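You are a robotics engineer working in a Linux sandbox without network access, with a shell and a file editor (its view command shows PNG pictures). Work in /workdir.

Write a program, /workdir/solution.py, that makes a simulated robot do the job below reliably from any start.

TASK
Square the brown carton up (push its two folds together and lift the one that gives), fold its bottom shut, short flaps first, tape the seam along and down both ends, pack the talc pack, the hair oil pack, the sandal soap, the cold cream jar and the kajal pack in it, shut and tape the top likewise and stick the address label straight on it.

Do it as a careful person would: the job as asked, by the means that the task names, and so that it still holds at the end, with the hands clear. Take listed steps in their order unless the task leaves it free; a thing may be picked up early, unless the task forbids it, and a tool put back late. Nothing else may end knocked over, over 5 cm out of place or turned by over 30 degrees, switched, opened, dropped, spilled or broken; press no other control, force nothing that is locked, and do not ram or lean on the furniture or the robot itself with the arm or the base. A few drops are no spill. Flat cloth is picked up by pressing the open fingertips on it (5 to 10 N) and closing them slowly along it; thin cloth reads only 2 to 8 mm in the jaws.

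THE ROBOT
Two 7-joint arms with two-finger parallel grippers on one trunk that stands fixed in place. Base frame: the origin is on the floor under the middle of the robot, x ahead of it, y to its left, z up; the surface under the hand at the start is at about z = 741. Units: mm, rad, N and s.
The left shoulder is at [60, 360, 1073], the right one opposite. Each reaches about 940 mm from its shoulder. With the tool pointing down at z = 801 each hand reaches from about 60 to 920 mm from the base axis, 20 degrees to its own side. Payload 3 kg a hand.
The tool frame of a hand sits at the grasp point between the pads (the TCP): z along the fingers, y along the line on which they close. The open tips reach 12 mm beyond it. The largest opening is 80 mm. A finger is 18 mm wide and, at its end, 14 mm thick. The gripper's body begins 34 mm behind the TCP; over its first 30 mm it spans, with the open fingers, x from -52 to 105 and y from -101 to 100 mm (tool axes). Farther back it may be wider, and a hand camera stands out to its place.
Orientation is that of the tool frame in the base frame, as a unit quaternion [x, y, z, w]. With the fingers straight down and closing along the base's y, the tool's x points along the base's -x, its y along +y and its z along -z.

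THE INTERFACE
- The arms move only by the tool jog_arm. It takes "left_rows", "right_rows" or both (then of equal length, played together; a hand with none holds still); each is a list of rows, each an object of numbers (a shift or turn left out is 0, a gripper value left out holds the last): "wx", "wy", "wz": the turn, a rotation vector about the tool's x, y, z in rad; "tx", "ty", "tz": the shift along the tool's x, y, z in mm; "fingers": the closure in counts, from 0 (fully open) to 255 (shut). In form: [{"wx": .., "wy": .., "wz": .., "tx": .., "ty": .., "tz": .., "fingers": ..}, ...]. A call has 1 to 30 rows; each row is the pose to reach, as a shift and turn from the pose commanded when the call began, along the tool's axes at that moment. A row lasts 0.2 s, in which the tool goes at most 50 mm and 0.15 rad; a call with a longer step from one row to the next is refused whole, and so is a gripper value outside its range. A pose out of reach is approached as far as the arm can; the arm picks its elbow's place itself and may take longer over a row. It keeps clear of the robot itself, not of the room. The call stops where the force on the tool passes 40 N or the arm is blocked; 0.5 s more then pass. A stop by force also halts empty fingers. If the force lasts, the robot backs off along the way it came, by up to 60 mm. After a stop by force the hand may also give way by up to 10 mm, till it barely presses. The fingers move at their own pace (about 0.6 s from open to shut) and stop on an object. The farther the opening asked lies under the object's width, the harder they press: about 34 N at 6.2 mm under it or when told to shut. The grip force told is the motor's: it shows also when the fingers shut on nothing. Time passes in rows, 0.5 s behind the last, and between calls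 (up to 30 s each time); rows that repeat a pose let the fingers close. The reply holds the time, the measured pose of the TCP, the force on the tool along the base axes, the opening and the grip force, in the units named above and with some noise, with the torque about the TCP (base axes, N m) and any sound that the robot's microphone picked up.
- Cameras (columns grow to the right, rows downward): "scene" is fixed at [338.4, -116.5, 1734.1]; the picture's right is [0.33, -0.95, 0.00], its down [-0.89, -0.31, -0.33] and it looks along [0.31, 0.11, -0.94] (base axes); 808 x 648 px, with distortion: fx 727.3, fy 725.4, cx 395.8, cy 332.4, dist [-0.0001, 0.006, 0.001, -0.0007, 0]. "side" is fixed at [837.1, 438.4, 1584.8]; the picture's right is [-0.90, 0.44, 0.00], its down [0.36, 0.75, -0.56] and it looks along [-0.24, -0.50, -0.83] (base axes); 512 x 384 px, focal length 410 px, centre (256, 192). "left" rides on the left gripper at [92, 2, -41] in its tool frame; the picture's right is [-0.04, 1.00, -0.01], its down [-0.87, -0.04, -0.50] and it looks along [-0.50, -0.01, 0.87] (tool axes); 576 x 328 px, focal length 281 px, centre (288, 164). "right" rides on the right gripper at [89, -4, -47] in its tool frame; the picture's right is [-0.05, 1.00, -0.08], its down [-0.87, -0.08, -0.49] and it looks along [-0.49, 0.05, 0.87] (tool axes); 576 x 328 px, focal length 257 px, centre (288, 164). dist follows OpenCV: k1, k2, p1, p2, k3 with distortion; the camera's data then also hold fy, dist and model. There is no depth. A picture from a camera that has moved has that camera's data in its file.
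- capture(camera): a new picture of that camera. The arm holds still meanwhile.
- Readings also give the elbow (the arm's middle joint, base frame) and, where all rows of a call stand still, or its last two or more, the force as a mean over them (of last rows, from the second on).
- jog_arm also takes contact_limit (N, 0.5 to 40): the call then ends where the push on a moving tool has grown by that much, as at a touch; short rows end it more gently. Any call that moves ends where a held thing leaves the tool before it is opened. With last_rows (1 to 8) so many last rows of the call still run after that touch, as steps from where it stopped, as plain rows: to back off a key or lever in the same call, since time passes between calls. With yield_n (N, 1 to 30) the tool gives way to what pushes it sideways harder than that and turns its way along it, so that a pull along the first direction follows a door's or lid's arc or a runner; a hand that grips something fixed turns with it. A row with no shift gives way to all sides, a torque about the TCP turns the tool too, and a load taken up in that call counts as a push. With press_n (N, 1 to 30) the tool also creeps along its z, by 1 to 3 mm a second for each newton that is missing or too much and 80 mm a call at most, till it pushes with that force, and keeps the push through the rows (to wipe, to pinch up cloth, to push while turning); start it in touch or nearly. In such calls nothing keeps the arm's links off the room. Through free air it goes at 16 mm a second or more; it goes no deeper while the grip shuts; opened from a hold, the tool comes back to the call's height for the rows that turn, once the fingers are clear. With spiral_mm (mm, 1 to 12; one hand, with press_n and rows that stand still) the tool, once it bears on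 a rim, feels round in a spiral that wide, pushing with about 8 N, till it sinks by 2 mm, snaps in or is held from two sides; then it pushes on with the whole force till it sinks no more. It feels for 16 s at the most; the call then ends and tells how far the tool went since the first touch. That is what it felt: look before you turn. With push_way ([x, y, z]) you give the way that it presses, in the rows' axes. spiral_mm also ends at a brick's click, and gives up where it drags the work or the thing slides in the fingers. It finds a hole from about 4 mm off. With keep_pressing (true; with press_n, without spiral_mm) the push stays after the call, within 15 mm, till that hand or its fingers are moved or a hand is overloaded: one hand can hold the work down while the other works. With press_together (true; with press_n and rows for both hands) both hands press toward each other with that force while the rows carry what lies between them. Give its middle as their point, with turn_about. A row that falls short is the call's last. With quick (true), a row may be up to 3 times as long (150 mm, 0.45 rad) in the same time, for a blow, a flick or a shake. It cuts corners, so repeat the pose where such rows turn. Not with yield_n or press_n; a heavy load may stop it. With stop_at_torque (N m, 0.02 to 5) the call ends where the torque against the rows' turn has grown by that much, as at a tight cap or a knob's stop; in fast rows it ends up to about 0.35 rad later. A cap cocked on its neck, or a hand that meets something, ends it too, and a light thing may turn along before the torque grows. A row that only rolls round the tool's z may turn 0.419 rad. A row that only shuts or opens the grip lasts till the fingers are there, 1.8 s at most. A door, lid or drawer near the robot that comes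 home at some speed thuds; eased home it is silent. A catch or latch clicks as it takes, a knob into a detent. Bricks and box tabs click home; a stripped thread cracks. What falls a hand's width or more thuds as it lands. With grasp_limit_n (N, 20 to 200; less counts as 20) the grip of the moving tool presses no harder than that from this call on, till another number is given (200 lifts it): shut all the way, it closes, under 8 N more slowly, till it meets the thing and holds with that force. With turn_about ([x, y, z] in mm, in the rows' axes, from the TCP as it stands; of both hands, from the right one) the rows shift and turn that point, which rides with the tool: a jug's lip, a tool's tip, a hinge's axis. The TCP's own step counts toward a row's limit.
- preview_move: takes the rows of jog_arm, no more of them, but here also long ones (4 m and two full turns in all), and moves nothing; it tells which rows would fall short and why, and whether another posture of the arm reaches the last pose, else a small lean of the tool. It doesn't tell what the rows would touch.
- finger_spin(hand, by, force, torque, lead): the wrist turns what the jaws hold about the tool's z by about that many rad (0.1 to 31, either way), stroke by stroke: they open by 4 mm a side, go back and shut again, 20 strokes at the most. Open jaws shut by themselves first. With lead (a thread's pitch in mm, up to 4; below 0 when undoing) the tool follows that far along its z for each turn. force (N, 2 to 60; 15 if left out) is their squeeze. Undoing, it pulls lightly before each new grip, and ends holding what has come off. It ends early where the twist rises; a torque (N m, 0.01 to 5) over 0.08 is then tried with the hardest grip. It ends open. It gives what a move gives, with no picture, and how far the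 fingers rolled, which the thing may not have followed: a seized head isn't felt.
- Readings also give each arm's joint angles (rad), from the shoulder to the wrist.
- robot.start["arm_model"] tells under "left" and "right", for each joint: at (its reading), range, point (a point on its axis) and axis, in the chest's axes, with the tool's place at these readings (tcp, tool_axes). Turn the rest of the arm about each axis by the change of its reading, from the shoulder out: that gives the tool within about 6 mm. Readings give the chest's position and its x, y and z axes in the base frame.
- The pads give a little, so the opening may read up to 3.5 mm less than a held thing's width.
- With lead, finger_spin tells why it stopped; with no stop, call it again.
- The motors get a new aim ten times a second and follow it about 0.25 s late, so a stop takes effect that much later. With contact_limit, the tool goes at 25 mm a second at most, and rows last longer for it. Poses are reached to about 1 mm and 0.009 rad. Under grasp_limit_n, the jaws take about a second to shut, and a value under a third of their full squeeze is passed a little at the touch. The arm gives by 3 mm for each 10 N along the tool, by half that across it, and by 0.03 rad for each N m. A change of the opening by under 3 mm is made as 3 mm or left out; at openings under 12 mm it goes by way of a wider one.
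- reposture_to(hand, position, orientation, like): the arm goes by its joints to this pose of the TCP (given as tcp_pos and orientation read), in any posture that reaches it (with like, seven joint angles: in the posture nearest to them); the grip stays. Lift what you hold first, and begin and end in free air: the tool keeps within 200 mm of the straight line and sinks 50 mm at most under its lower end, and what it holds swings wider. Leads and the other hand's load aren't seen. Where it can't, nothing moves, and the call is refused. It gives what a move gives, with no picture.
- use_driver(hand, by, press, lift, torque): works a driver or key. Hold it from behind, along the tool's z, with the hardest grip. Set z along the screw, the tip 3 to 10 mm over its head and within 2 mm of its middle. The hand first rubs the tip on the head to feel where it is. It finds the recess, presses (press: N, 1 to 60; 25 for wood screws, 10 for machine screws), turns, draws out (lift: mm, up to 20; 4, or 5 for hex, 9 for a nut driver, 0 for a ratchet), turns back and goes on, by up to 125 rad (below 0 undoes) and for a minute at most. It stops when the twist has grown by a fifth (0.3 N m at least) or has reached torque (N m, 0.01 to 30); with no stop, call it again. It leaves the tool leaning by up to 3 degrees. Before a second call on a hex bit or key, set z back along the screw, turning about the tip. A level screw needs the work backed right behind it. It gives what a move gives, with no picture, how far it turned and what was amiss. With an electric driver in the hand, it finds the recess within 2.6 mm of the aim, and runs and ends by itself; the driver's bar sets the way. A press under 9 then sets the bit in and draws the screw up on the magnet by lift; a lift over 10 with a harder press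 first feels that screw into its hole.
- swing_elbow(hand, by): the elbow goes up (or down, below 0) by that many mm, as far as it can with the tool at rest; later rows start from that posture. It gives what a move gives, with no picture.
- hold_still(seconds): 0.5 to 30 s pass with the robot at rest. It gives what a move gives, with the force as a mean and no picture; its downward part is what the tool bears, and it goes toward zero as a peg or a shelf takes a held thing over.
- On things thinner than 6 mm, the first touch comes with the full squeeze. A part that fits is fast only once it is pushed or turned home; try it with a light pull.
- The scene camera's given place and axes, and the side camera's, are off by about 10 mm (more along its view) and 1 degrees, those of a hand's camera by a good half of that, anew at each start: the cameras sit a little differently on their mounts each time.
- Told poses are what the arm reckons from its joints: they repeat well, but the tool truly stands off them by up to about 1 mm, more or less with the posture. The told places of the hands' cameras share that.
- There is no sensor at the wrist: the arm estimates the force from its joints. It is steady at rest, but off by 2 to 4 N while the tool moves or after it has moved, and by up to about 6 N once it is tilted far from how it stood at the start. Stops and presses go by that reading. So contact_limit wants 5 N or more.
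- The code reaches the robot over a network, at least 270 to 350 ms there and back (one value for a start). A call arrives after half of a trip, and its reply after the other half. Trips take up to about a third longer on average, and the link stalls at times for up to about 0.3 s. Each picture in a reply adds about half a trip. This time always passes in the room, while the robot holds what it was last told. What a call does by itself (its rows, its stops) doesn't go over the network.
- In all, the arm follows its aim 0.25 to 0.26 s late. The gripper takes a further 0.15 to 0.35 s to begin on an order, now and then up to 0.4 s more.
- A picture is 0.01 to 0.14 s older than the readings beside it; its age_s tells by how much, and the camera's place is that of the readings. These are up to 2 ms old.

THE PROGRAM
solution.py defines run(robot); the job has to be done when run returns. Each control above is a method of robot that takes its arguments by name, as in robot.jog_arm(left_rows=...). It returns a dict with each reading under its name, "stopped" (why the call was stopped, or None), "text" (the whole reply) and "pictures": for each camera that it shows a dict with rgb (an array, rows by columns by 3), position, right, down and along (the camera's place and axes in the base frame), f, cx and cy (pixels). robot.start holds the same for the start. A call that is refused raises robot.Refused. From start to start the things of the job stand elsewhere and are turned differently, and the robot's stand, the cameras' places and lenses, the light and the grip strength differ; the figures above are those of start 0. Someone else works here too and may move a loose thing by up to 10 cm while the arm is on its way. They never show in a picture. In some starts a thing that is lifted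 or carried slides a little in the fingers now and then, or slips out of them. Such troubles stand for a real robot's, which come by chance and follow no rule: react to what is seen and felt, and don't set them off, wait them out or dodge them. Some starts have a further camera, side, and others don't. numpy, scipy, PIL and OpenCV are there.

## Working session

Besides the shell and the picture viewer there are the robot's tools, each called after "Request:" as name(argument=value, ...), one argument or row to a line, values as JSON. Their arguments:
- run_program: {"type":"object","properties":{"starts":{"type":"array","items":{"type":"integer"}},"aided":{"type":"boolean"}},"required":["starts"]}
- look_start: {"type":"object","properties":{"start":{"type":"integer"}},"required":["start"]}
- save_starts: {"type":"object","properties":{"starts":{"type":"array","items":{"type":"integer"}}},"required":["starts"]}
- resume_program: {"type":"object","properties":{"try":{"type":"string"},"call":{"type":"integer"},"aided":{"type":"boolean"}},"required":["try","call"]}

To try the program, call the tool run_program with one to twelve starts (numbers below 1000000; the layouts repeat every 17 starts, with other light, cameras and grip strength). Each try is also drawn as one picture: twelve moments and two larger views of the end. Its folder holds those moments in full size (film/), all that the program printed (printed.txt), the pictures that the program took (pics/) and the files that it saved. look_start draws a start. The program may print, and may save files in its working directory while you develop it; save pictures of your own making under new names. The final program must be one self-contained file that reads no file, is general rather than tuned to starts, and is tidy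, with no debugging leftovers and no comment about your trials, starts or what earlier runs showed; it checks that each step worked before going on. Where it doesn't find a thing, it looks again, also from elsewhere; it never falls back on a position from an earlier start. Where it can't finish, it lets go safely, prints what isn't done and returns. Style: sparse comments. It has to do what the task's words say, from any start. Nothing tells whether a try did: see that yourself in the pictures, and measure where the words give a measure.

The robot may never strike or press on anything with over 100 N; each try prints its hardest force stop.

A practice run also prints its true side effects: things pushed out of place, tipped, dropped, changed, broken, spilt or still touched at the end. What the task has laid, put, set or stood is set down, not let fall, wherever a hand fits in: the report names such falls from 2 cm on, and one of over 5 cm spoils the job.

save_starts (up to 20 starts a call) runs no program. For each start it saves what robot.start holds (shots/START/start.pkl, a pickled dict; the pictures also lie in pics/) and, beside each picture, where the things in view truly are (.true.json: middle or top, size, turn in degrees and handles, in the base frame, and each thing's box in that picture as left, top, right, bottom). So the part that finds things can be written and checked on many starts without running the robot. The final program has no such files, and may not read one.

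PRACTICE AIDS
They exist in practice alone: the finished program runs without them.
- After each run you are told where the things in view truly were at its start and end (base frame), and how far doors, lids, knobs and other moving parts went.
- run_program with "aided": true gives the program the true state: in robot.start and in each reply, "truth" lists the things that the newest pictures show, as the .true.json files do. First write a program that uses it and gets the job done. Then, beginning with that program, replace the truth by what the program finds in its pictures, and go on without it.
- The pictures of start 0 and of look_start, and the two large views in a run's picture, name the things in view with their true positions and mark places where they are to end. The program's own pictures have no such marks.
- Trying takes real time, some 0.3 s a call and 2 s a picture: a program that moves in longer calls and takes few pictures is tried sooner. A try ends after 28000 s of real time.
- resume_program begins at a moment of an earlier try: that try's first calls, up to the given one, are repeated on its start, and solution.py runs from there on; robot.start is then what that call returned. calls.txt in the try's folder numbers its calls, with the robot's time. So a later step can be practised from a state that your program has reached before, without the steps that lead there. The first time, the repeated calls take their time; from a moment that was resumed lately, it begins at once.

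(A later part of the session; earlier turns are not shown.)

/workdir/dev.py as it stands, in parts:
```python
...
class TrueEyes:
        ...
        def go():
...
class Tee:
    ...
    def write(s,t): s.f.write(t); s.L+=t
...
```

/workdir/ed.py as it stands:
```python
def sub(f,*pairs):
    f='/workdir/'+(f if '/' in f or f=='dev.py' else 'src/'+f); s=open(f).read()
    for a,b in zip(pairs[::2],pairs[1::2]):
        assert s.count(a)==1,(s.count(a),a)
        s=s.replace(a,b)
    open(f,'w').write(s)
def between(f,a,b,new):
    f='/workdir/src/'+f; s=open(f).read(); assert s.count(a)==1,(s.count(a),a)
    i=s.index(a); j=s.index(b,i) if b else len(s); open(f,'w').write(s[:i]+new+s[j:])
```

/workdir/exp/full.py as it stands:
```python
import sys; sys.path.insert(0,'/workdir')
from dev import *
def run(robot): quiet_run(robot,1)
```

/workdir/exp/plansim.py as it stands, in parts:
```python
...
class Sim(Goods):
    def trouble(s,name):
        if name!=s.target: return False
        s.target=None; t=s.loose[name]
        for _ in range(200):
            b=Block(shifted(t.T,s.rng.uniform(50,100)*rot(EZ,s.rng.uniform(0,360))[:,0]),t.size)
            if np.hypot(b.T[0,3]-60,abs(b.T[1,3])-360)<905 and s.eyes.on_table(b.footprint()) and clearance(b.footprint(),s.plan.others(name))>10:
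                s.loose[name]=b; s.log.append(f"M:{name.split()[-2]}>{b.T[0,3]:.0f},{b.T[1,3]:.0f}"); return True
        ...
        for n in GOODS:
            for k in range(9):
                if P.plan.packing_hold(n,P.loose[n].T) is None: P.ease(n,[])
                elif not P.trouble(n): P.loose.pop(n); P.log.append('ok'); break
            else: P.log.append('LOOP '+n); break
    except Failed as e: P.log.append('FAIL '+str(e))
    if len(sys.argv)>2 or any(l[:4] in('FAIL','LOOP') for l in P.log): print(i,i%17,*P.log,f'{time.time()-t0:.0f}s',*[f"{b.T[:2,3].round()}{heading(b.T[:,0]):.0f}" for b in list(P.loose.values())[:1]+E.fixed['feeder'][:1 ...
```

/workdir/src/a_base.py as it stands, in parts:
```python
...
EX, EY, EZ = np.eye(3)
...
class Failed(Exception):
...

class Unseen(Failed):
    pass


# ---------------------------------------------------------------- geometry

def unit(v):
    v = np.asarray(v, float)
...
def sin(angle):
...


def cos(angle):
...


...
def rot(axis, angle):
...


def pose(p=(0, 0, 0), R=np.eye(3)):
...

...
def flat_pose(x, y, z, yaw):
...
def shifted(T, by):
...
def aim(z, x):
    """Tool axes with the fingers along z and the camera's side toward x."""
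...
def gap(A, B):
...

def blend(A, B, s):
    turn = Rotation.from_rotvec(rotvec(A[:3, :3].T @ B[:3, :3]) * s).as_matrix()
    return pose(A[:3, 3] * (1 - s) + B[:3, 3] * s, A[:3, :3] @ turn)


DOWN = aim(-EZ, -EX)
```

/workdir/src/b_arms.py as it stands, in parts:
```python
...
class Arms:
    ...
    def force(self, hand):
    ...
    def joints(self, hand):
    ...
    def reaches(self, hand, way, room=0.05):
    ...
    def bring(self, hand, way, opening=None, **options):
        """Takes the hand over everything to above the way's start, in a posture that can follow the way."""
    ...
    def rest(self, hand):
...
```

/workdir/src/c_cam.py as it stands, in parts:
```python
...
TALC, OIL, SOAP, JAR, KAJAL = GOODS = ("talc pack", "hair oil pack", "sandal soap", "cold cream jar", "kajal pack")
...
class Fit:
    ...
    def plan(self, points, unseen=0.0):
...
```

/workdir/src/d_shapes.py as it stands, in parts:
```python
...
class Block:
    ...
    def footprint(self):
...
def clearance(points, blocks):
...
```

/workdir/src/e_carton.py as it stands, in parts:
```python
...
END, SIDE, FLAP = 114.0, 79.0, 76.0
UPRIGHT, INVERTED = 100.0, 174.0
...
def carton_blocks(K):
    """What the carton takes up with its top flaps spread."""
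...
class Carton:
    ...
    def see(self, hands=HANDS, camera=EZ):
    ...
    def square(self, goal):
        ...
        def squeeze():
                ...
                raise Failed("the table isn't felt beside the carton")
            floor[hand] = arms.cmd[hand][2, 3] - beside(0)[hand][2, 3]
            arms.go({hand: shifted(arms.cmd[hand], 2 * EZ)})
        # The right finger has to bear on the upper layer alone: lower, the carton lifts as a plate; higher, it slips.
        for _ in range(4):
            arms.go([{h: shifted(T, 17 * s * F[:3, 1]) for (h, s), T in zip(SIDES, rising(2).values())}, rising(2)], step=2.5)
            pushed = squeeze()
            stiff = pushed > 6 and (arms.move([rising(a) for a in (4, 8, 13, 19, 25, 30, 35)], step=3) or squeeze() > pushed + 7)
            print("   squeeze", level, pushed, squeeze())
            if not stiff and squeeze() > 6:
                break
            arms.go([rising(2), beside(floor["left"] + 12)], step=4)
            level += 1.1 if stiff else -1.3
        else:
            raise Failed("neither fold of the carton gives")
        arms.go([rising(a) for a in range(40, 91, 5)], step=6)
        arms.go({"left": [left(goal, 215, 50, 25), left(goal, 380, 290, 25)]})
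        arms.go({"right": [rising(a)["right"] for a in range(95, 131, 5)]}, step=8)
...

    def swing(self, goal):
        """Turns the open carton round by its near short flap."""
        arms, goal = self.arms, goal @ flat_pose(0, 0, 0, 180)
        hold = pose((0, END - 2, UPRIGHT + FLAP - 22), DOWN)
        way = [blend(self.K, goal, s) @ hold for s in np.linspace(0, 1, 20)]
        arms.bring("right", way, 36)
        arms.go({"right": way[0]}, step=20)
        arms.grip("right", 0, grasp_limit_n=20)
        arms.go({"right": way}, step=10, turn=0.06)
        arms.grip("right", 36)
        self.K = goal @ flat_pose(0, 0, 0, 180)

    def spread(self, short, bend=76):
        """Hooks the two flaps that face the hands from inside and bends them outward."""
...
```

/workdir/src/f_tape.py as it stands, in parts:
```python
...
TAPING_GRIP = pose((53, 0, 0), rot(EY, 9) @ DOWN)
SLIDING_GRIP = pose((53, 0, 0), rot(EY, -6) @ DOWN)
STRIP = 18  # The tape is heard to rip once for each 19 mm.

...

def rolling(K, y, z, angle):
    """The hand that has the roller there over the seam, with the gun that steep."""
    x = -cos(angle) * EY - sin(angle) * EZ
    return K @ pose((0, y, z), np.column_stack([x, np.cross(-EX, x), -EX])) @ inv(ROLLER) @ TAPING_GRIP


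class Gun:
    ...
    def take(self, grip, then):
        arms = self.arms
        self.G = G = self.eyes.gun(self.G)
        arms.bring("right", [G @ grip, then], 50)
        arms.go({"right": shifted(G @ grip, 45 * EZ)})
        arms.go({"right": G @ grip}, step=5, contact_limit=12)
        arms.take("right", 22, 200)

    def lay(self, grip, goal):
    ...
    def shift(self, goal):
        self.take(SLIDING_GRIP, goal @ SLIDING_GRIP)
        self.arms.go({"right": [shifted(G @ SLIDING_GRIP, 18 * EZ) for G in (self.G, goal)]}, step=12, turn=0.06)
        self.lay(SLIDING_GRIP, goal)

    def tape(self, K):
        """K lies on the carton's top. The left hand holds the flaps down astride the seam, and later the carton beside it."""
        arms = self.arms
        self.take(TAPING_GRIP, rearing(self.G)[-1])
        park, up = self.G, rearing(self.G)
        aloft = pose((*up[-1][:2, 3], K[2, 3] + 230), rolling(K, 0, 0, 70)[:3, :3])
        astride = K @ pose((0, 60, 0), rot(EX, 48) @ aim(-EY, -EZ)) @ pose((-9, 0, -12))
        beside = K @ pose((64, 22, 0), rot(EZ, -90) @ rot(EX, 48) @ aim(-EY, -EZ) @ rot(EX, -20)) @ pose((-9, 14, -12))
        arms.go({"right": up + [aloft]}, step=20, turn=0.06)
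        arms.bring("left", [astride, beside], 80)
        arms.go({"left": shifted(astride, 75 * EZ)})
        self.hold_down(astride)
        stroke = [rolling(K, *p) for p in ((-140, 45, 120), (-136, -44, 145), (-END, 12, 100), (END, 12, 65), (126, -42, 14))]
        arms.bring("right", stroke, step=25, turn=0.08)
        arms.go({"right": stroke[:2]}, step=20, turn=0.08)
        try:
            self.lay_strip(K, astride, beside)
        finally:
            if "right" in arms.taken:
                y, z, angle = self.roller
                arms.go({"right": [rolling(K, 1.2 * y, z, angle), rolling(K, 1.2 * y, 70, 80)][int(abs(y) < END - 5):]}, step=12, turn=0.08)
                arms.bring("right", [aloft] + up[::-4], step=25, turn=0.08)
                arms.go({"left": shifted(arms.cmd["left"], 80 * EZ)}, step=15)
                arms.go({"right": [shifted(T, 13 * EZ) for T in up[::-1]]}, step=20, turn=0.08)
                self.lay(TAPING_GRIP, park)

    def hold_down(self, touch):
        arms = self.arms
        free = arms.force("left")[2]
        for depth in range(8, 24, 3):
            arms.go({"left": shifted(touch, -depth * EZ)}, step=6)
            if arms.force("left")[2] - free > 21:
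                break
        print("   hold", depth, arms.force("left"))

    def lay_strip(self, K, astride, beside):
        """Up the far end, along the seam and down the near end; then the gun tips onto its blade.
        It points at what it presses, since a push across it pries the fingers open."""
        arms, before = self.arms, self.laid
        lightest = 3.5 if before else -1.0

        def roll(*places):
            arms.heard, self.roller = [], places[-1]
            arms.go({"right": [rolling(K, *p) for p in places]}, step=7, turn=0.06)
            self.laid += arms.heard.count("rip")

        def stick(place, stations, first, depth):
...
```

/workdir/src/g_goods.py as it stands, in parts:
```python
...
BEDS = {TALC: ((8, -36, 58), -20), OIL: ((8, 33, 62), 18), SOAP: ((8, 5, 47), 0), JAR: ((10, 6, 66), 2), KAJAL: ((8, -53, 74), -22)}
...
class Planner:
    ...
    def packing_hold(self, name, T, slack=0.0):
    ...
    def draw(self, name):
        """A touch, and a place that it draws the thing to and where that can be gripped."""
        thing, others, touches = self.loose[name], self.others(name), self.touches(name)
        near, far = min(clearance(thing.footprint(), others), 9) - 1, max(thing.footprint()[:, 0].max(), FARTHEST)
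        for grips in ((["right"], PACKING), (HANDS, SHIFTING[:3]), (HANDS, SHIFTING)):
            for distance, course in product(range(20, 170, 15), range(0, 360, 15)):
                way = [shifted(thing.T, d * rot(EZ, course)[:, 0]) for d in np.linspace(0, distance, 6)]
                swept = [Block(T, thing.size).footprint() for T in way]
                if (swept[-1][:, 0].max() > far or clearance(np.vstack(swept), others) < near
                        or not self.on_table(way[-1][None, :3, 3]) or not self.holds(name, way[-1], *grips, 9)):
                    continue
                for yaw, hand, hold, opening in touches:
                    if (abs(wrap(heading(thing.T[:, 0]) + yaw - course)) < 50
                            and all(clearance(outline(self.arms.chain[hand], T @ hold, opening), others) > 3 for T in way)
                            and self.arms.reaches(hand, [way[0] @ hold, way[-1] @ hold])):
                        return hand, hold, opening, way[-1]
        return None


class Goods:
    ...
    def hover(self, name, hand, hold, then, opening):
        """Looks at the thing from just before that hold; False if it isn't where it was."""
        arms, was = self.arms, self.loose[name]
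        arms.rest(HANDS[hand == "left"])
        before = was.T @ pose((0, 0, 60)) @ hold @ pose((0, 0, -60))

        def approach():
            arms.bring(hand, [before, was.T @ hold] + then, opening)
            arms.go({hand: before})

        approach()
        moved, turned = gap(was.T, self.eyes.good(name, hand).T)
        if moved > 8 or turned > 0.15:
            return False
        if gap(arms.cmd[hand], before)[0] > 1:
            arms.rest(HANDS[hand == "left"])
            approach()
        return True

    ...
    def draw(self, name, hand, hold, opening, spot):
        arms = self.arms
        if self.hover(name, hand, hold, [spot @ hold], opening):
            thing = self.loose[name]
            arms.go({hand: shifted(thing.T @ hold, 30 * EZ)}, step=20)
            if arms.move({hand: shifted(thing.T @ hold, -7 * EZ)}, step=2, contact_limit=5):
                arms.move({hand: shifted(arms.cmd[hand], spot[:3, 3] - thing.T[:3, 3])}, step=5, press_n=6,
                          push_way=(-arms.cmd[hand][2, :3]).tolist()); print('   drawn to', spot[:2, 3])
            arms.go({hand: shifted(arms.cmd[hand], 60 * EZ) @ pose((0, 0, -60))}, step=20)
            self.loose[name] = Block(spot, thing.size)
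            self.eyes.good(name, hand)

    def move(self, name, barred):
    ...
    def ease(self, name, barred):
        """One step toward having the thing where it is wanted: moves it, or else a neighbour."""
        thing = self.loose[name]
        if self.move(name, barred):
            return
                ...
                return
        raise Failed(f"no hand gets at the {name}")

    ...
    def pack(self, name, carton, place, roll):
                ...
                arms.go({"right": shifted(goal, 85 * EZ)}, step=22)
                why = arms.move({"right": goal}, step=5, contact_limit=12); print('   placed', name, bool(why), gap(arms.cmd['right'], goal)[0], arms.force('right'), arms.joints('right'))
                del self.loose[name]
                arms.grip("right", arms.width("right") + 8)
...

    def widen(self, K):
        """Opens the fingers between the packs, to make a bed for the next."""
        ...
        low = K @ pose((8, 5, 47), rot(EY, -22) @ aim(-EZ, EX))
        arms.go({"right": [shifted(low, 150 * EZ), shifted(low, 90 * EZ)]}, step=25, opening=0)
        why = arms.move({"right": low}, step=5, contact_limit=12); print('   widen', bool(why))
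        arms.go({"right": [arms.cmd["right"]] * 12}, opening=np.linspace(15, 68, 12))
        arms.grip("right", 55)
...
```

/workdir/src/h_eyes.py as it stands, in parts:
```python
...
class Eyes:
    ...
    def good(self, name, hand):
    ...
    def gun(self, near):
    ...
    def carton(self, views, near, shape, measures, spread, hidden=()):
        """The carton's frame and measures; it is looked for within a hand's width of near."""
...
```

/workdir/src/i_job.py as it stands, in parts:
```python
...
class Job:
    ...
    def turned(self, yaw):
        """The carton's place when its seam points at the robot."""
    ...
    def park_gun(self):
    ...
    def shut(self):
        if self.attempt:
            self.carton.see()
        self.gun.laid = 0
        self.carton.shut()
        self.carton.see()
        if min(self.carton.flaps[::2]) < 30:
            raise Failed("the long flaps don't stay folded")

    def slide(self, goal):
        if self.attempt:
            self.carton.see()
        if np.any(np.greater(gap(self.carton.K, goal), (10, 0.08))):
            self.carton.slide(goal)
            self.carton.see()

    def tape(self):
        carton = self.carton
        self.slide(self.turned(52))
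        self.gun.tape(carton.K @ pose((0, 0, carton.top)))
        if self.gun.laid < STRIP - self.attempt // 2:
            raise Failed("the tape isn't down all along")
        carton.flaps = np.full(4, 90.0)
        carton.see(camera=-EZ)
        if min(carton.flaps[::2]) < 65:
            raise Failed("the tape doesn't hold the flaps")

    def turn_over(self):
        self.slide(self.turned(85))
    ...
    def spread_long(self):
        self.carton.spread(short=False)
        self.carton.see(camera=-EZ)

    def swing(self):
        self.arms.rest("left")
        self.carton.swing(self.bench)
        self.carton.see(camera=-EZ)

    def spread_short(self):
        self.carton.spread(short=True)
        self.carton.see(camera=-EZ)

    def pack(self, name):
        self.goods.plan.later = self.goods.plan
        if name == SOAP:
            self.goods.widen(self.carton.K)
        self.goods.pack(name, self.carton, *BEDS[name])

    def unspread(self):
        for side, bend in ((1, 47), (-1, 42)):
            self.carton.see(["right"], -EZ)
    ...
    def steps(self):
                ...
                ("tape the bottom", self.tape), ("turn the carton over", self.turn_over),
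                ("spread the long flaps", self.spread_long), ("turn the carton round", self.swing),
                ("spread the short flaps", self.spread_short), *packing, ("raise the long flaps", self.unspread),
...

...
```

```bash
cd /workdir && cp -r src v/src_090 && python3 - <<'E'
from ed import *
sub('a_base.py','''class Unseen(Failed):
    pass
''','''class Unseen(Failed):
    pass


class Beyond(Failed):
    pass
''','''def blend(A, B, s):''','''def near(A, B, mm, radians):
    return all(np.less(gap(A, B), (mm, radians)))


def blend(A, B, s):''')
sub('f_tape.py','''SLIDING_GRIP = pose((53, 0, 0), rot(EY, -6) @ DOWN)
''','''SLIDING_GRIPS = [pose((x, 0, 0), rot(EY, -lean) @ aim(-EZ, camera)) for x, lean, camera in ((53, 6, -EX), (50, 22, EX), (-12, 34, EX))]
''','''def rolling(K, y, z, angle):
    """The hand that has the roller there over the seam, with the gun that steep."""
    x = -cos(angle) * EY - sin(angle) * EZ
    return K @ pose((0, y, z), np''','''def rolling(K, y, z, angle, longer=0):
    """The hand that has the roller there over the seam, with the gun that steep."""
    x = -cos(angle) * EY - sin(angle) * EZ
    return K @ pose((0, y, z) - longer * x, np''',
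'''        arms = self.arms
        self.G = G = self.eyes.gun(self.G)
        arms.bring''','''        arms, G = self.arms, self.G
        arms.bring''',
'''        self.take(SLIDING_GRIP, goal @ SLIDING_GRIP)
        self.arms.go({"right": [shifted(G @ SLIDING_GRIP, 18 * EZ) for G in (self.G, goal)]}, step=12, turn=0.06)
        self.lay(SLIDING_GRIP, goal)
''','''        for _ in range(3):
            self.G = self.eyes.gun(self.G)
            if near(self.G, goal, 12, 0.08):
                return
            grip = next((g for g in SLIDING_GRIPS if self.arms.reaches("right", [self.G @ g, goal @ g])), SLIDING_GRIPS[-1])
            self.take(grip, goal @ grip)
            self.arms.go({"right": [shifted(G @ grip, 18 * EZ) for G in (self.G, goal)]}, step=12, turn=0.06)
            self.lay(grip, goal)
        raise Failed("the tape gun doesn't stay where it is laid")
''','''        arms = self.arms
        self.take(TAPING_GRIP''','''        arms, self.G = self.arms, self.eyes.gun(self.G)
        self.take(TAPING_GRIP''','(-136, -44, 145)','(-140, -45, 145)','''        print("   hold", depth, arms.force("left"))
''','')
between('f_tape.py','''        arms, before = self.arms, self.laid''',None,'''        arms, before, longer = self.arms, self.laid, 0
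        lightest = 3.5 if before else -1.0

        def roll(*places):
            arms.heard, self.roller = [], places[-1]
            arms.go({"right": [rolling(K, *p, longer) for p in places]}, step=7, turn=0.06)
            self.laid += arms.heard.count("rip")

        def stick(place, stations, first, depth, ends=()):
            """Rolls from station to station, pressing deeper wherever no tape is heard to come off."""
            deepest = 12
            for k, station in enumerate(stations, first):
                enough = min(self.laid, k) + 1
                for trial in np.arange(depth, deepest):
                    roll(place(station, trial))
                    if k < before:
                        self.laid = before
                    if self.laid >= enough:
                        depth, deepest = trial, min(trial + 6, 12)
                        break
                print(f" {station:.0f}:{trial:.0f}:{self.laid}", end="")  # DEBUG
                if self.laid < k:
                    raise Failed("the tape doesn't come off the gun")
            if self.laid == k:  # Two rips may sound as one.
                roll(*[place(s, depth + 2) for s in (*ends, station)])
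            self.laid = max(k + 1, before)
            return depth

        def top(y, depth):
            return y, 12 - depth, np.interp(y, (-105, 0, 100), (100, 90, 70))

        seam = np.linspace(-105, 105, 12)
        depth = stick(lambda z, d: (d - 126, z, 145), (-45, -28, -11), 0, 1.5 if before else -8, (-49,))
        roll((depth - 129, -5, 145))
        longer = max(-depth, 0)
        roll((-125, 8, 130), (-120, 13, 115), (-END, 14, 100))
        depth = stick(top, seam[:4], 3, lightest)
        arms.go({"left": [shifted(T, 25 * EZ) for T in (astride, beside)]}, step=20, opening=(80, 0))
        self.hold_down(beside)
        stick(top, seam[4:], 7, depth)
        roll((END, 14, 58), (125, 11, 44), (131, 2, 28), (131, -11, 14))
        depth = stick(lambda z, d: (126 - d, z, 14), (-11, -27, -42), 15, lightest, (-47,))
        for angle in range(34, 70, 5):
            roll((126 - depth, -42, angle))
            if "snap" in arms.heard:
                break
        print(" cut", angle)  # DEBUG
''')
sub('e_carton.py','''pushed, squeeze())
''','''pushed, squeeze())  # DEBUG
''','''    def swing(self, goal):
        """Turns the open carton round by its near short flap."""
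        arms, goal = self.arms, goal @ flat_pose(0, 0, 0, 180)
        hold = pose((0, END - 2, UPRIGHT + FLAP - 22), DOWN)
        way = [blend(self.K, goal, s) @ hold for s in np.linspace(0, 1, 20)]
        arms.bring("right", way, 36)
        arms.go({"right": way[0]}, step=20)
        arms.grip("right", 0, grasp_limit_n=20)
        arms.go({"right": way}, step=10, turn=0.06)
        arms.grip("right", 36)
        self.K = goal @ flat_pose(0, 0, 0, 180)
''','''    def haul(self, goal):
        """Slides the open carton by the short flap at its -y end."""
        arms, back = self.arms, pose((0, 0, -45))
        hold = pose((0, 2 - END, UPRIGHT - 6), rot(EX, -self.flaps[3])) @ pose((0, 0, FLAP - 16), aim(-EZ, EX))
        way = [blend(self.K, goal, s) @ hold for s in np.linspace(0, 1, 20)]
        arms.bring("right", [way[0] @ back] + way, 36)
        arms.go({"right": [way[0] @ back, way[0]]}, step=20)
        arms.grip("right", 0, grasp_limit_n=20)
        arms.go({"right": way}, step=10, turn=0.06)
        arms.grip("right", 36)
        arms.go({"right": way[-1] @ back}, step=20)
        self.K = goal
''')
sub('g_goods.py','''; print('   drawn to', spot[:2, 3])''','''
                print('   drawn to', spot[:2, 3])  # DEBUG''',
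'''why = arms.move({"right": goal}, step=5, contact_limit=12); print('   placed', name, bool(why), gap(arms.cmd['right'], goal)[0], arms.force('right'), arms.joints('right'))''',
'''arms.move({"right": goal}, step=5, contact_limit=12)
                print('   placed', name, round(gap(arms.cmd['right'], goal)[0]), arms.force('right'))  # DEBUG''',
'''        arms.go({"right": [shifted(low, 150 * EZ), shifted(low, 90 * EZ)]}, step=25, opening=0)
        why = arms.move({"right": low}, step=5, contact_limit=12); print('   widen', bool(why))
''','''        arms.bring("right", [low], 0)
        arms.go({"right": shifted(low, 90 * EZ)}, step=25)
        arms.move({"right": low}, step=5, contact_limit=12)
''','''raise Failed(f"no hand gets''','''raise Beyond(f"no hand gets''',
'''        moved, turned = gap(was.T, self.eyes.good(name, hand).T)
        if moved > 8 or turned > 0.15:
''','''        if not near(was.T, self.eyes.good(name, hand).T, 8, 0.15):
''','''        near, far = min(clearance(thing.footprint(), others), 9) - 1, max''','''        least, far = min(clearance(thing.footprint(), others), 9) - 1, max''','''others) < near
''','''others) < least
''')
sub('i_job.py','''np.any(np.greater(gap(self.carton.K, goal), (10, 0.08)))''','''not near(self.carton.K, goal, 10, 0.08)''',
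'''        carton = self.carton
        self.slide(self.turned(52))
        self.gun.tape(carton.K @ pose((0, 0, carton.top)))
        if self.gun.laid < STRIP - self.attempt // 2:
            raise Failed("the tape isn't down all along")
        carton.flaps = np.full(4, 90.0)
        carton.see(camera=-EZ)
        if min(carton.flaps[::2]) < 65:
''','''        carton = self.carton
        if self.attempt:
            self.park_gun()
        if self.gun.laid < STRIP:
            self.slide(self.turned(52))
            self.gun.tape(carton.K @ pose((0, 0, carton.top)))
        carton.flaps = np.full(4, 90.0)
        carton.see(camera=-EZ)
        if min(carton.flaps[::2]) < 65:
            self.gun.laid = 0
''','''        self.carton.spread(short=False)
        self.carton.see(camera=-EZ)

    def swing(self):
        self.arms.rest("left")
        self.carton.swing(self.bench)
        self.carton.see(camera=-EZ)
''','''        self.carton.spread(short=False)
        self.carton.see(camera=-EZ)
        self.carton.K, self.carton.flaps = self.carton.K @ flat_pose(0, 0, 0, 180), np.roll(self.carton.flaps, 2)

    def haul(self, aside=0):
        goal = self.bench @ pose((0, -aside, 0))
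        if self.attempt:
            self.carton.see(camera=-EZ)
        for _ in range(3):
            if near(self.carton.K, goal, 30, 0.22):
                return
            self.arms.rest("left")
            self.carton.haul(goal)
            self.carton.see(camera=-EZ)
        raise Failed("the open carton doesn't follow the hand")
''','''        if name == SOAP:
            self.goods.widen(self.carton.K)
        self.goods.pack(name, self.carton, *BEDS[name])

    def unspread(self):
''','''        if self.attempt:
            self.carton.see(camera=-EZ)
        elif name == SOAP:
            self.goods.widen(self.carton.K)
        try:
            self.goods.pack(name, self.carton, *BEDS[name])
        except Beyond:
            self.haul(150)
            self.goods.pack(name, self.carton, *BEDS[name])

    def unspread(self):
        self.haul()
''','("turn the carton round", self.swing)','("turn the carton round", self.haul)')
import re
s=open('src/h_eyes.py').read(); s=re.sub(r'\bnear\b(?! where)','was',s); open('src/h_eyes.py','w').write(s)
E
grep -n "\bwas\b" src/h_eyes.py | cut -c1-170; grep -n "\bnear\b" src/a_kin.py src/c_cam.py | cut -c1-150
```

```text
143:    def find_label(self, views, was=None):
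144:        """The label on its feeder; without was, also the table's height, from the feeder's."""
155:        spread = np.array([10, 10, 8 * (was is None), 8, 0.7])
177:    def find_good(self, name, views, was=None):
178:        """Near where it was and as large, or else anywhere on the table, lying on either long face."""
181:        if was:
182:            fits = [fit.best([(*place_of(was.T), *was.size)], (10, 10, 0, 12 * boxy, boxy, 1, 0.5))]
220:    def flat(self, was):
221:        return self.insist(self.find_flat, [self.look("right", was[:3, 3], 70)])
223:    def gun(self, was):
224:        return self.insist(self.find_gun, [self.look("right", apply(was, (60, 10, 0)), 50)])
226:    def label(self, was):
227:        x, y = was[:2, 3]
228:        return self.insist(lambda views: self.find_label(views, was), [self.overview("left", x - 150, y, heading(was[:, 0]), 45)])
230:    def carton(self, views, was, shape, measures, spread, hidden=()):
231:        """The carton's frame and measures; it is looked for within a hand's width of was."""
233:        fits = [fit.best([(*place_of(was), *measures)], (15, 15, 0, 6, *spread))]
236:            fits.append(fit.best([(*place_of(was @ flat_pose(x, y, 0, yaw)), *measures) for x, y, yaw in tries], (15, 15, 0, 6, *spread), 4))
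src/a_kin.py:39:        """Joint angles near q for that pose, and by how many mm they miss it."""
src/a_kin.py:74:    def posture(self, poses, near):
src/a_kin.py:78:        seeds = [near] + [np.array([toward + side * swing, 0.5, -side * swing, 1.7, q5, 0.9, q7])
src/a_kin.py:80:        best = (-np.inf, near, -9.0)
src/a_kin.py:85:                score = min(room, 0.5) - 0.02 * np.abs(q - near).sum()
```

```bash
cd /workdir && cp v/src_090/h_eyes.py src/ && sed -i -E 's/\bnear\(/close(/' src/a_base.py src/f_tape.py src/g_goods.py src/i_job.py && grep -n "close" src/*.py | cut -c1-130 && cat > build.sh <<'E'
#!/bin/bash
cat /workdir/src/*.py | grep -v '# DEBUG$' > /workdir/final.py && python3 -m py_compile /workdir/final.py && cp /workdir/final.py /workdir/solution.py && wc -l /workdir/solution.py
E
chmod +x build.sh && python3 - <<'E'
from ed import *
sub('exp/plansim.py',"np.hypot(b.T[0,3]-60,abs(b.T[1,3])-360)<905 and ","",
"if P.plan.packing_hold(n,P.loose[n].T) is None: P.ease(n,[])\n","""if P.plan.packing_hold(n,P.loose[n].T) is None:
                    try: P.ease(n,[])
                    except Beyond:
                        if 'HAUL' in P.log: raise
                        P.log.append('HAUL'); E.fixed['carton']=carton_blocks(W@pose((0,-150,0)))
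""","('FAIL','LOOP')","('FAIL','LOOP','HAUL')","range(9)","range(12)")
E
(python3 exp/plansim.py 'range(17,102)' > v/ps1.txt 2>&1 &) ; cp exp/full.py solution.py
```

```text
src/a_base.py:98:def close(A, B, mm, radians):
src/f_tape.py:55:            if close(self.G, goal, 12, 0.08):
src/g_goods.py:134:        if not close(was.T, self.eyes.good(name, hand).T, 8, 0.15):
src/i_job.py:63:        if not close(self.carton.K, goal, 10, 0.08):
src/i_job.py:95:            if close(self.carton.K, goal, 30, 0.22):
```

Request:
run_program(
  starts=[188,191,193,194,197,198],
  aided=true,
)

```text
start 188: the program ran to its end; ended at 1690 s after 738 calls; force stops 0; side effects: none; picture: runs/091_start188/film.png
truly, at the start (base frame, mm): brown carton middle [730.0, -171.0, 732.0], turned -84.0 degrees; talc pack middle [906.0, -96.0, 745.0], turned -91.0 degrees; brown carton inside top [688.0, -176.0, 809.0], turned -84.0 degrees; hair oil pack middle [843.0, 7.0, 748.0], turned 5.0 degrees; sandal soap middle [692.0, -9.0, 744.0], turned -82.0 degrees; cold cream jar middle [642.0, 178.0, 748.0], turned 56.0 degrees; kajal pack middle [582.0, 21.0, 740.0], turned -159.0 degrees; address label middle [830.0, 134.0, 805.0], turned -91.0 degrees; brown carton back bottom flap middle [661.0, -329.0, 741.0], turned to 0.0 degrees (shut 90.0, open 0.0); brown carton front bottom flap middle [644.0, -180.0, 732.0], turned to 0.0 degrees (shut 90.0, open 0.0); brown carton left bottom flap middle [644.0, -145.0, 739.0], turned to 0.0 degrees (shut 90.0, open 0.0); brown carton back wall middle [747.0, -320.0, 741.0], turned to 178.0 degrees (shut 90.0, open 0.0); label feeder middle [856.0, 133.0, 768.0], turned -91.0 degrees; brown carton left wall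 middle [726.0, -136.0, 739.0], turned to 2.0 degrees (shut 90.0, open 0.0); red tape gun middle [734.0, -583.0, 759.0], turned 65.0 degrees; brown carton back top flap middle [832.0, -310.0, 741.0], turned to 0.0 degrees (shut 90.0, open 0.0)
truly, at the end (base frame, mm): brown carton middle [654.0, -163.0, 780.0], turned -9.0 degrees; talc pack middle [711.0, -248.0, 752.0], turned 81.0 degrees; brown carton inside top [642.0, -239.0, 738.0], turned -9.0 degrees; hair oil pack middle [573.0, -214.0, 755.0], turned 80.0 degrees; sandal soap middle [639.0, -232.0, 747.0], turned -99.0 degrees; cold cream jar middle [637.0, -223.0, 778.0], turned 94.0 degrees; kajal pack middle [700.0, -243.0, 777.0], turned 80.0 degrees; address label middle [649.0, -208.0, 830.0], turned -98.0 degrees; brown carton back top flap middle [639.0, -277.0, 828.0], turned to 90.2 degrees (shut 90.0, open 0.0); brown carton left top flap middle [570.0, -227.0, 825.0], turned to 89.9 degrees (shut 90.0, open 0.0); brown carton back wall middle [633.0, -315.0, 780.0], turned to 91.1 degrees (shut 90.0, open 0.0); brown carton left wall middle [533.0, -222.0, 780.0], turned to 88.9 degrees (shut 90.0, open 0.0); red tape gun middle [733.0, -583.0, 759.0], turned 66.0 degrees
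truly, parts that move: brown carton back bottom flap turns from 90 (shut) to 0 (open) degrees: 0 at the start, 0 to 90.1 on the way, 90 at the end; brown carton front bottom flap turns from 90 (shut) to 0 (open) degrees: 0 at the start, 0 to 90.1 on the way, 90 at the end; brown carton left bottom flap turns from 90 (shut) to 0 (open) degrees: 0 at the start, 0 to 101.9 on the way, 89.7 at the end; brown carton back wall turns from 90 (shut) to 0 (open) degrees: 178 at the start, 48.1 to 178 on the way, 91.1 at the end; brown carton left wall turns from 90 (shut) to 0 (open) degrees: 2 at the start, 2 to 131.9 on the way, 88.9 at the end; brown carton back top flap turns from 90 (shut) to 0 (open) degrees: 0 at the start, -45.2 to 90.3 on the way, 90.2 at the end; brown carton left top flap turns from 90 (shut) to 0 (open) degrees: 0 at the start, -34.1 to 102.8 on the way, 89.9 at the end; brown carton front top flap turns from 90 (shut) to 0 (open) degrees: 0 at the start, -35.6 to 90.3 on the way, 90.2 at the end
END 1689.6 1514

start 191: the program ran to its end; ended at 1630 s after 719 calls; force stops 0; side effects: none; picture: runs/091_start191/film.png
truly, at the start (base frame, mm): brown carton middle [670.0, -121.0, 737.0], turned -79.0 degrees; talc pack middle [907.0, 118.0, 749.0], turned -110.0 degrees; brown carton inside top [628.0, -128.0, 813.0], turned -79.0 degrees; hair oil pack middle [716.0, 118.0, 752.0], turned 161.0 degrees; sandal soap middle [595.0, 196.0, 748.0], turned 97.0 degrees; cold cream jar middle [675.0, 288.0, 751.0], turned -22.0 degrees; kajal pack middle [595.0, 92.0, 745.0], turned -94.0 degrees; address label middle [817.0, 278.0, 810.0], turned -76.0 degrees; brown carton back bottom flap middle [613.0, -284.0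, 746.0], turned to 0.0 degrees (shut 90.0, open 0.0); brown carton front bottom flap middle [585.0, -137.0, 737.0], turned to 0.0 degrees (shut 90.0, open 0.0); brown carton left bottom flap middle [582.0, -101.0, 743.0], turned to 0.0 degrees (shut 90.0, open 0.0); brown carton back wall middle [698.0, -268.0, 746.0], turned to 178.0 degrees (shut 90.0, open 0.0); brown carton left wall middle [663.0, -86.0, 743.0], turned to 2.0 degrees (shut 90.0, open 0.0); brown carton back top flap middle [782.0, -252.0, 746.0], turned to 0.0 degrees (shut 90.0, open 0.0); brown carton front top flap middle [755.0, -104.0, 737.0], turned to 0.0 degrees (shut 90.0, open 0.0); brown carton left top flap middle [744.0, -71.0, 743.0], turned to 0.0 degrees (shut 90.0, open 0.0)
truly, at the end (base frame, mm): brown carton middle [656.0, -163.0, 785.0], turned -9.0 degrees; talc pack middle [712.0, -248.0, 756.0], turned -100.0 degrees; brown carton inside top [645.0, -239.0, 743.0], turned -9.0 degrees; hair oil pack middle [575.0, -216.0, 759.0], turned -100.0 degrees; sandal soap middle [641.0, -230.0, 751.0], turned 80.0 degrees; cold cream jar middle [636.0, -226.0, 780.0], turned 13.0 degrees; kajal pack middle [703.0, -246.0, 780.0], turned 80.0 degrees; address label middle [648.0, -208.0, 835.0], turned -99.0 degrees; brown carton back top flap middle [639.0, -277.0, 833.0], turned to 90.2 degrees (shut 90.0, open 0.0); brown carton left top flap middle [572.0, -228.0, 829.0], turned to 89.9 degrees (shut 90.0, open 0.0); brown carton back wall middle [634.0, -315.0, 785.0], turned to 90.2 degrees (shut 90.0, open 0.0); brown carton left wall middle [534.0, -222.0, 785.0], turned to 89.8 degrees (shut 90.0, open 0.0)
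truly, parts that move: brown carton back bottom flap turns from 90 (shut) to 0 (open) degrees: 0 at the start, 0 to 90.3 on the way, 90 at the end; brown carton front bottom flap turns from 90 (shut) to 0 (open) degrees: 0 at the start, 0 to 90.3 on the way, 90 at the end; brown carton left bottom flap turns from 90 (shut) to 0 (open) degrees: 0 at the start, 0 to 102.1 on the way, 89.7 at the end; brown carton back wall turns from 90 (shut) to 0 (open) degrees: 178 at the start, 48 to 178 on the way, 90.2 at the end; brown carton left wall turns from 90 (shut) to 0 (open) degrees: 2 at the start, 2 to 132 on the way, 89.8 at the end; brown carton back top flap turns from 90 (shut) to 0 (open) degrees: 0 at the start, -43.9 to 90.3 on the way, 90.2 at the end; brown carton front top flap turns from 90 (shut) to 0 (open) degrees: 0 at the start, -35.1 to 90.3 on the way, 90.2 at the end; brown carton left top flap turns from 90 (shut) to 0 (open) degrees: 0 at the start, -33.7 to 102 on the way, 89.9 at the end
Trying to pack the talc pack: what the left hand held has slipped out.
Trying to pack the kajal pack: what the right hand held has slipped out.
END 1630.2 1427

start 193: the program ran to its end; ended at 1479 s after 668 calls; force stops 0; side effects: none; picture: runs/091_start193/film.png
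truly, at the start (base frame, mm): brown carton middle [712.0, -253.0, 750.0], turned -102.0 degrees; talc pack middle [635.0, -51.0, 763.0], turned 162.0 degrees; brown carton inside top [671.0, -244.0, 826.0], turned -102.0 degrees; hair oil pack middle [575.0, 127.0, 766.0], turned 88.0 degrees; sandal soap middle [745.0, 47.0, 761.0], turned -21.0 degrees; cold cream jar middle [652.0, 172.0, 766.0], turned -170.0 degrees; kajal pack middle [853.0, -47.0, 758.0], turned 43.0 degrees; address label middle [857.0, 103.0, 823.0], turned -79.0 degrees; brown carton back bottom flap middle [597.0, -382.0, 759.0], turned to 0.0 degrees (shut 90.0, open 0.0); brown carton right bottom flap middle [594.0, -417.0, 752.0], turned to -0.0 degrees (shut 90.0, open 0.0); brown carton front bottom flap middle [628.0, -235.0, 750.0], turned to 0.0 degrees (shut 90.0, open 0.0); brown carton left bottom flap middle [639.0, -202.0, 756.0], turned to 0.0 degrees (shut 90.0, open 0.0); brown carton back wall middle [682.0, -400.0, 759.0], turned to 178.0 degrees (shut 90.0, open 0.0); brown carton left wall middle [719.0, -218.0, 756.0], turned to 2.0 degrees (shut 90.0, open 0.0); brown carton back top flap middle [766.0, -417.0, 759.0], turned to 0.0 degrees (shut 90.0, open 0.0); label feeder middle [883.0, 108.0, 785.0], turned -79.0 degrees
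truly, at the end (base frame, mm): brown carton middle [656.0, -164.0, 798.0], turned -9.0 degrees; talc pack middle [715.0, -250.0, 770.0], turned -102.0 degrees; brown carton inside top [644.0, -240.0, 756.0], turned -9.0 degrees; hair oil pack middle [576.0, -216.0, 773.0], turned -101.0 degrees; sandal soap middle [638.0, -231.0, 765.0], turned 80.0 degrees; cold cream jar middle [639.0, -227.0, 797.0], turned -128.0 degrees; kajal pack middle [703.0, -247.0, 796.0], turned 80.0 degrees; address label middle [651.0, -207.0, 848.0], turned -99.0 degrees; brown carton back top flap middle [638.0, -278.0, 846.0], turned to 90.2 degrees (shut 90.0, open 0.0); brown carton left top flap middle [571.0, -228.0, 842.0], turned to 89.9 degrees (shut 90.0, open 0.0); brown carton back wall middle [632.0, -316.0, 798.0], turned to 90.2 degrees (shut 90.0, open 0.0); brown carton left wall middle [534.0, -222.0, 798.0], turned to 89.8 degrees (shut 90.0, open 0.0)
truly, parts that move: brown carton back bottom flap turns from 90 (shut) to 0 (open) degrees: 0 at the start, 0 to 90.3 on the way, 90 at the end; brown carton right bottom flap turns from 90 (shut) to 0 (open) degrees: -0 at the start, -0 to 103.7 on the way, 89.7 at the end; brown carton front bottom flap turns from 90 (shut) to 0 (open) degrees: 0 at the start, 0 to 90.3 on the way, 90 at the end; brown carton left bottom flap turns from 90 (shut) to 0 (open) degrees: 0 at the start, 0 to 101.8 on the way, 89.7 at the end; brown carton back wall turns from 90 (shut) to 0 (open) degrees: 178 at the start, 48.3 to 178 on the way, 90.2 at the end; brown carton left wall turns from 90 (shut) to 0 (open) degrees: 2 at the start, 2 to 131.7 on the way, 89.8 at the end; brown carton back top flap turns from 90 (shut) to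 0 (open) degrees: 0 at the start, -44.6 to 90.3 on the way, 90.2 at the end; brown carton left top flap turns from 90 (shut) to 0 (open) degrees: 0 at the start, -34.4 to 102.8 on the way, 89.9 at the end
Trying to pack the cold cream jar: what the right hand held has slipped out.
END 1478.8 1296

start 194: the program ran to its end; ended at 1537 s after 669 calls; force stops 0; side effects: none; picture: runs/091_start194/film.png
truly, at the start (base frame, mm): brown carton middle [765.0, -148.0, 737.0], turned -85.0 degrees; talc pack middle [827.0, 97.0, 750.0], turned -69.0 degrees; brown carton inside top [723.0, -152.0, 813.0], turned -85.0 degrees; hair oil pack middle [616.0, 118.0, 753.0], turned -37.0 degrees; sandal soap middle [632.0, 276.0, 748.0], turned -76.0 degrees; cold cream jar middle [728.0, 206.0, 753.0], turned 129.0 degrees; kajal pack middle [648.0, 29.0, 745.0], turned 6.0 degrees; address label middle [844.0, 243.0, 810.0], turned -75.0 degrees; brown carton front bottom flap middle [679.0, -155.0, 737.0], turned to 0.0 degrees (shut 90.0, open 0.0); brown carton left bottom flap middle [680.0, -120.0, 743.0], turned to 0.0 degrees (shut 90.0, open 0.0); brown carton back bottom flap middle [692.0, -305.0, 746.0], turned to 0.0 degrees (shut 90.0, open 0.0); brown carton left wall middle [762.0, -113.0, 743.0], turned to 2.0 degrees (shut 90.0, open 0.0); brown carton back wall middle [778.0, -298.0, 746.0], turned to 178.0 degrees (shut 90.0, open 0.0); brown carton left top flap middle [844.0, -106.0, 743.0], turned to 0.0 degrees (shut 90.0, open 0.0); brown carton front top flap middle [851.0, -141.0, 737.0], turned to 0.0 degrees (shut 90.0, open 0.0); brown carton back top flap middle [864.0, -290.0, 746.0], turned to 0.0 degrees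 (shut 90.0, open 0.0)
truly, at the end (base frame, mm): brown carton middle [661.0, -163.0, 785.0], turned -8.0 degrees; talc pack middle [722.0, -253.0, 757.0], turned 80.0 degrees; brown carton inside top [651.0, -239.0, 743.0], turned -8.0 degrees; hair oil pack middle [581.0, -225.0, 760.0], turned 80.0 degrees; sandal soap middle [646.0, -233.0, 752.0], turned -98.0 degrees; cold cream jar middle [644.0, -228.0, 783.0], turned 167.0 degrees; kajal pack middle [706.0, -249.0, 782.0], turned 80.0 degrees; address label middle [656.0, -209.0, 835.0], turned -98.0 degrees; brown carton back top flap middle [646.0, -277.0, 833.0], turned to 90.2 degrees (shut 90.0, open 0.0); brown carton left top flap middle [578.0, -229.0, 829.0], turned to 89.9 degrees (shut 90.0, open 0.0); brown carton back wall middle [641.0, -315.0, 785.0], turned to 90.3 degrees (shut 90.0, open 0.0); brown carton left wall middle [540.0, -224.0, 785.0], turned to 89.7 degrees (shut 90.0, open 0.0)
truly, parts that move: brown carton front bottom flap turns from 90 (shut) to 0 (open) degrees: 0 at the start, 0 to 90.3 on the way, 90 at the end; brown carton left bottom flap turns from 90 (shut) to 0 (open) degrees: 0 at the start, 0 to 100.9 on the way, 89.7 at the end; brown carton back bottom flap turns from 90 (shut) to 0 (open) degrees: 0 at the start, 0 to 90.3 on the way, 90 at the end; brown carton left wall turns from 90 (shut) to 0 (open) degrees: 2 at the start, 2 to 131.8 on the way, 89.7 at the end; brown carton back wall turns from 90 (shut) to 0 (open) degrees: 178 at the start, 48.2 to 178 on the way, 90.3 at the end; brown carton left top flap turns from 90 (shut) to 0 (open) degrees: 0 at the start, -33.5 to 101.7 on the way, 89.9 at the end; brown carton front top flap turns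 from 90 (shut) to 0 (open) degrees: 0 at the start, -35.2 to 90.3 on the way, 90.2 at the end; brown carton back top flap turns from 90 (shut) to 0 (open) degrees: 0 at the start, -44.4 to 90.3 on the way, 90.2 at the end
END 1536.6 1368

start 197: the program ran to its end; ended at 1601 s after 690 calls; force stops 0; side effects: none; picture: runs/091_start197/film.png
truly, at the start (base frame, mm): brown carton middle [721.0, -200.0, 744.0], turned -64.0 degrees; talc pack middle [601.0, 55.0, 757.0], turned 178.0 degrees; brown carton inside top [683.0, -218.0, 820.0], turned -64.0 degrees; hair oil pack middle [744.0, 24.0, 760.0], turned -99.0 degrees; sandal soap middle [639.0, -43.0, 755.0], turned -102.0 degrees; cold cream jar middle [717.0, 139.0, 759.0], turned -98.0 degrees; kajal pack middle [878.0, 25.0, 752.0], turned -158.0 degrees; address label middle [817.0, 159.0, 817.0], turned -75.0 degrees; brown carton left bottom flap middle [631.0, -203.0, 750.0], turned to 0.0 degrees (shut 90.0, open 0.0); brown carton front bottom flap middle [643.0, -237.0, 744.0], turned to 0.0 degrees (shut 90.0, open 0.0); label feeder middle [842.0, 165.0, 779.0], turned -75.0 degrees; brown carton left wall middle [705.0, -168.0, 750.0], turned to 2.0 degrees (shut 90.0, open 0.0); brown carton back bottom flap middle [707.0, -372.0, 753.0], turned to 0.0 degrees (shut 90.0, open 0.0); brown carton back wall middle [785.0, -335.0, 753.0], turned to 178.0 degrees (shut 90.0, open 0.0); brown carton left top flap middle [780.0, -132.0, 750.0], turned to 0.0 degrees (shut 90.0, open 0.0); brown carton front top flap middle [799.0, -162.0, 744.0], turned to 0.0 degrees (shut 90.0, open 0.0)
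truly, at the end (base frame, mm): brown carton middle [656.0, -165.0, 792.0], turned -9.0 degrees; talc pack middle [714.0, -253.0, 764.0], turned -101.0 degrees; brown carton inside top [643.0, -241.0, 750.0], turned -9.0 degrees; hair oil pack middle [576.0, -219.0, 767.0], turned -101.0 degrees; sandal soap middle [640.0, -233.0, 759.0], turned -100.0 degrees; cold cream jar middle [640.0, -231.0, 789.0], turned -40.0 degrees; kajal pack middle [701.0, -250.0, 789.0], turned -102.0 degrees; address label middle [651.0, -208.0, 842.0], turned -99.0 degrees; brown carton back top flap middle [638.0, -279.0, 840.0], turned to 90.2 degrees (shut 90.0, open 0.0); brown carton left top flap middle [571.0, -229.0, 836.0], turned to 89.9 degrees (shut 90.0, open 0.0); brown carton back wall middle [631.0, -317.0, 792.0], turned to 90.3 degrees (shut 90.0, open 0.0); brown carton left wall middle [533.0, -223.0, 792.0], turned to 89.7 degrees (shut 90.0, open 0.0); green nail polish middle [667.0, 723.0, 780.0], turned -75.0 degrees
truly, parts that move: brown carton left bottom flap turns from 90 (shut) to 0 (open) degrees: 0 at the start, 0 to 99.8 on the way, 89.7 at the end; brown carton front bottom flap turns from 90 (shut) to 0 (open) degrees: 0 at the start, 0 to 90.3 on the way, 90 at the end; brown carton left wall turns from 90 (shut) to 0 (open) degrees: 2 at the start, 2 to 132.1 on the way, 89.7 at the end; brown carton back bottom flap turns from 90 (shut) to 0 (open) degrees: 0 at the start, 0 to 90.3 on the way, 90 at the end; brown carton back wall turns from 90 (shut) to 0 (open) degrees: 178 at the start, 47.9 to 178 on the way, 90.3 at the end; brown carton left top flap turns from 90 (shut) to 0 (open) degrees: 0 at the start, -41.6 to 99.7 on the way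, 89.9 at the end; brown carton front top flap turns from 90 (shut) to 0 (open) degrees: 0 at the start, -34.8 to 90.3 on the way, 90.2 at the end; brown carton right bottom flap turns from 90 (shut) to 0 (open) degrees: -0 at the start, -0 to 102.2 on the way, 89.7 at the end
END 1600.8 1397

start 198: the program ran to its end; ended at 1858 s after 847 calls; force stops 0; side effects: none; picture: runs/091_start198/film.png
truly, at the start (base frame, mm): brown carton middle [766.0, -186.0, 735.0], turned -102.0 degrees; talc pack middle [652.0, 193.0, 749.0], turned -105.0 degrees; brown carton inside top [724.0, -178.0, 812.0], turned -102.0 degrees; hair oil pack middle [638.0, 47.0, 752.0], turned -121.0 degrees; sandal soap middle [746.0, 90.0, 748.0], turned -70.0 degrees; cold cream jar middle [760.0, 238.0, 751.0], turned 52.0 degrees; kajal pack middle [826.0, 2.0, 744.0], turned -104.0 degrees; address label middle [865.0, 155.0, 809.0], turned -71.0 degrees; brown carton back bottom flap middle [650.0, -315.0, 745.0], turned to 0.0 degrees (shut 90.0, open 0.0); brown carton front bottom flap middle [681.0, -169.0, 735.0], turned to 0.0 degrees (shut 90.0, open 0.0); brown carton right bottom flap middle [647.0, -351.0, 738.0], turned to -0.0 degrees (shut 90.0, open 0.0); brown carton left bottom flap middle [692.0, -135.0, 742.0], turned to 0.0 degrees (shut 90.0, open 0.0); brown carton back wall middle [735.0, -333.0, 745.0], turned to 178.0 degrees (shut 90.0, open 0.0); brown carton left wall middle [773.0, -152.0, 742.0], turned to 2.0 degrees (shut 90.0, open 0.0); label feeder middle [890.0, 163.0, 771.0], turned -71.0 degrees; brown carton back top flap middle [819.0, -351.0, 745.0], turned to 0.0 degrees (shut 90.0, open 0.0)
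truly, at the end (base frame, mm): brown carton middle [655.0, -163.0, 784.0], turned -9.0 degrees; talc pack middle [716.0, -244.0, 757.0], turned -101.0 degrees; hair oil pack middle [575.0, -212.0, 760.0], turned -100.0 degrees; sandal soap middle [642.0, -224.0, 751.0], turned -100.0 degrees; cold cream jar middle [642.0, -223.0, 783.0], turned 91.0 degrees; kajal pack middle [706.0, -242.0, 783.0], turned 78.0 degrees; address label middle [650.0, -209.0, 834.0], turned -99.0 degrees; brown carton back top flap middle [638.0, -277.0, 832.0], turned to 90.1 degrees (shut 90.0, open 0.0); brown carton left top flap middle [571.0, -228.0, 828.0], turned to 89.9 degrees (shut 90.0, open 0.0); brown carton back wall middle [632.0, -315.0, 784.0], turned to 90.2 degrees (shut 90.0, open 0.0); brown carton left wall middle [533.0, -222.0, 784.0], turned to 89.8 degrees (shut 90.0, open 0.0); red tape gun middle [702.0, -614.0, 763.0], turned -55.0 degrees
truly, parts that move: brown carton back bottom flap turns from 90 (shut) to 0 (open) degrees: 0 at the start, 0 to 90.3 on the way, 90 at the end; brown carton front bottom flap turns from 90 (shut) to 0 (open) degrees: 0 at the start, 0 to 90.3 on the way, 90 at the end; brown carton right bottom flap turns from 90 (shut) to 0 (open) degrees: -0 at the start, -0 to 102.9 on the way, 89.7 at the end; brown carton left bottom flap turns from 90 (shut) to 0 (open) degrees: 0 at the start, 0 to 101.6 on the way, 89.7 at the end; brown carton back wall turns from 90 (shut) to 0 (open) degrees: 178 at the start, 47.8 to 178 on the way, 90.2 at the end; brown carton left wall turns from 90 (shut) to 0 (open) degrees: 2 at the start, 2 to 132.2 on the way, 89.8 at the end; brown carton back top flap turns from 90 (shut) to 0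 (open) degrees: 0 at the start, -42.8 to 90.3 on the way, 90.1 at the end; brown carton left top flap turns from 90 (shut) to 0 (open) degrees: 0 at the start, -34 to 100.6 on the way, 89.9 at the end
Trying to pack the cold cream jar: the left hand has missed its hold.
Trying to pack the kajal pack: what the left hand held has slipped out.
Trying to tape the top: the tape doesn't come off the gun.
END 1857.8 1621
```

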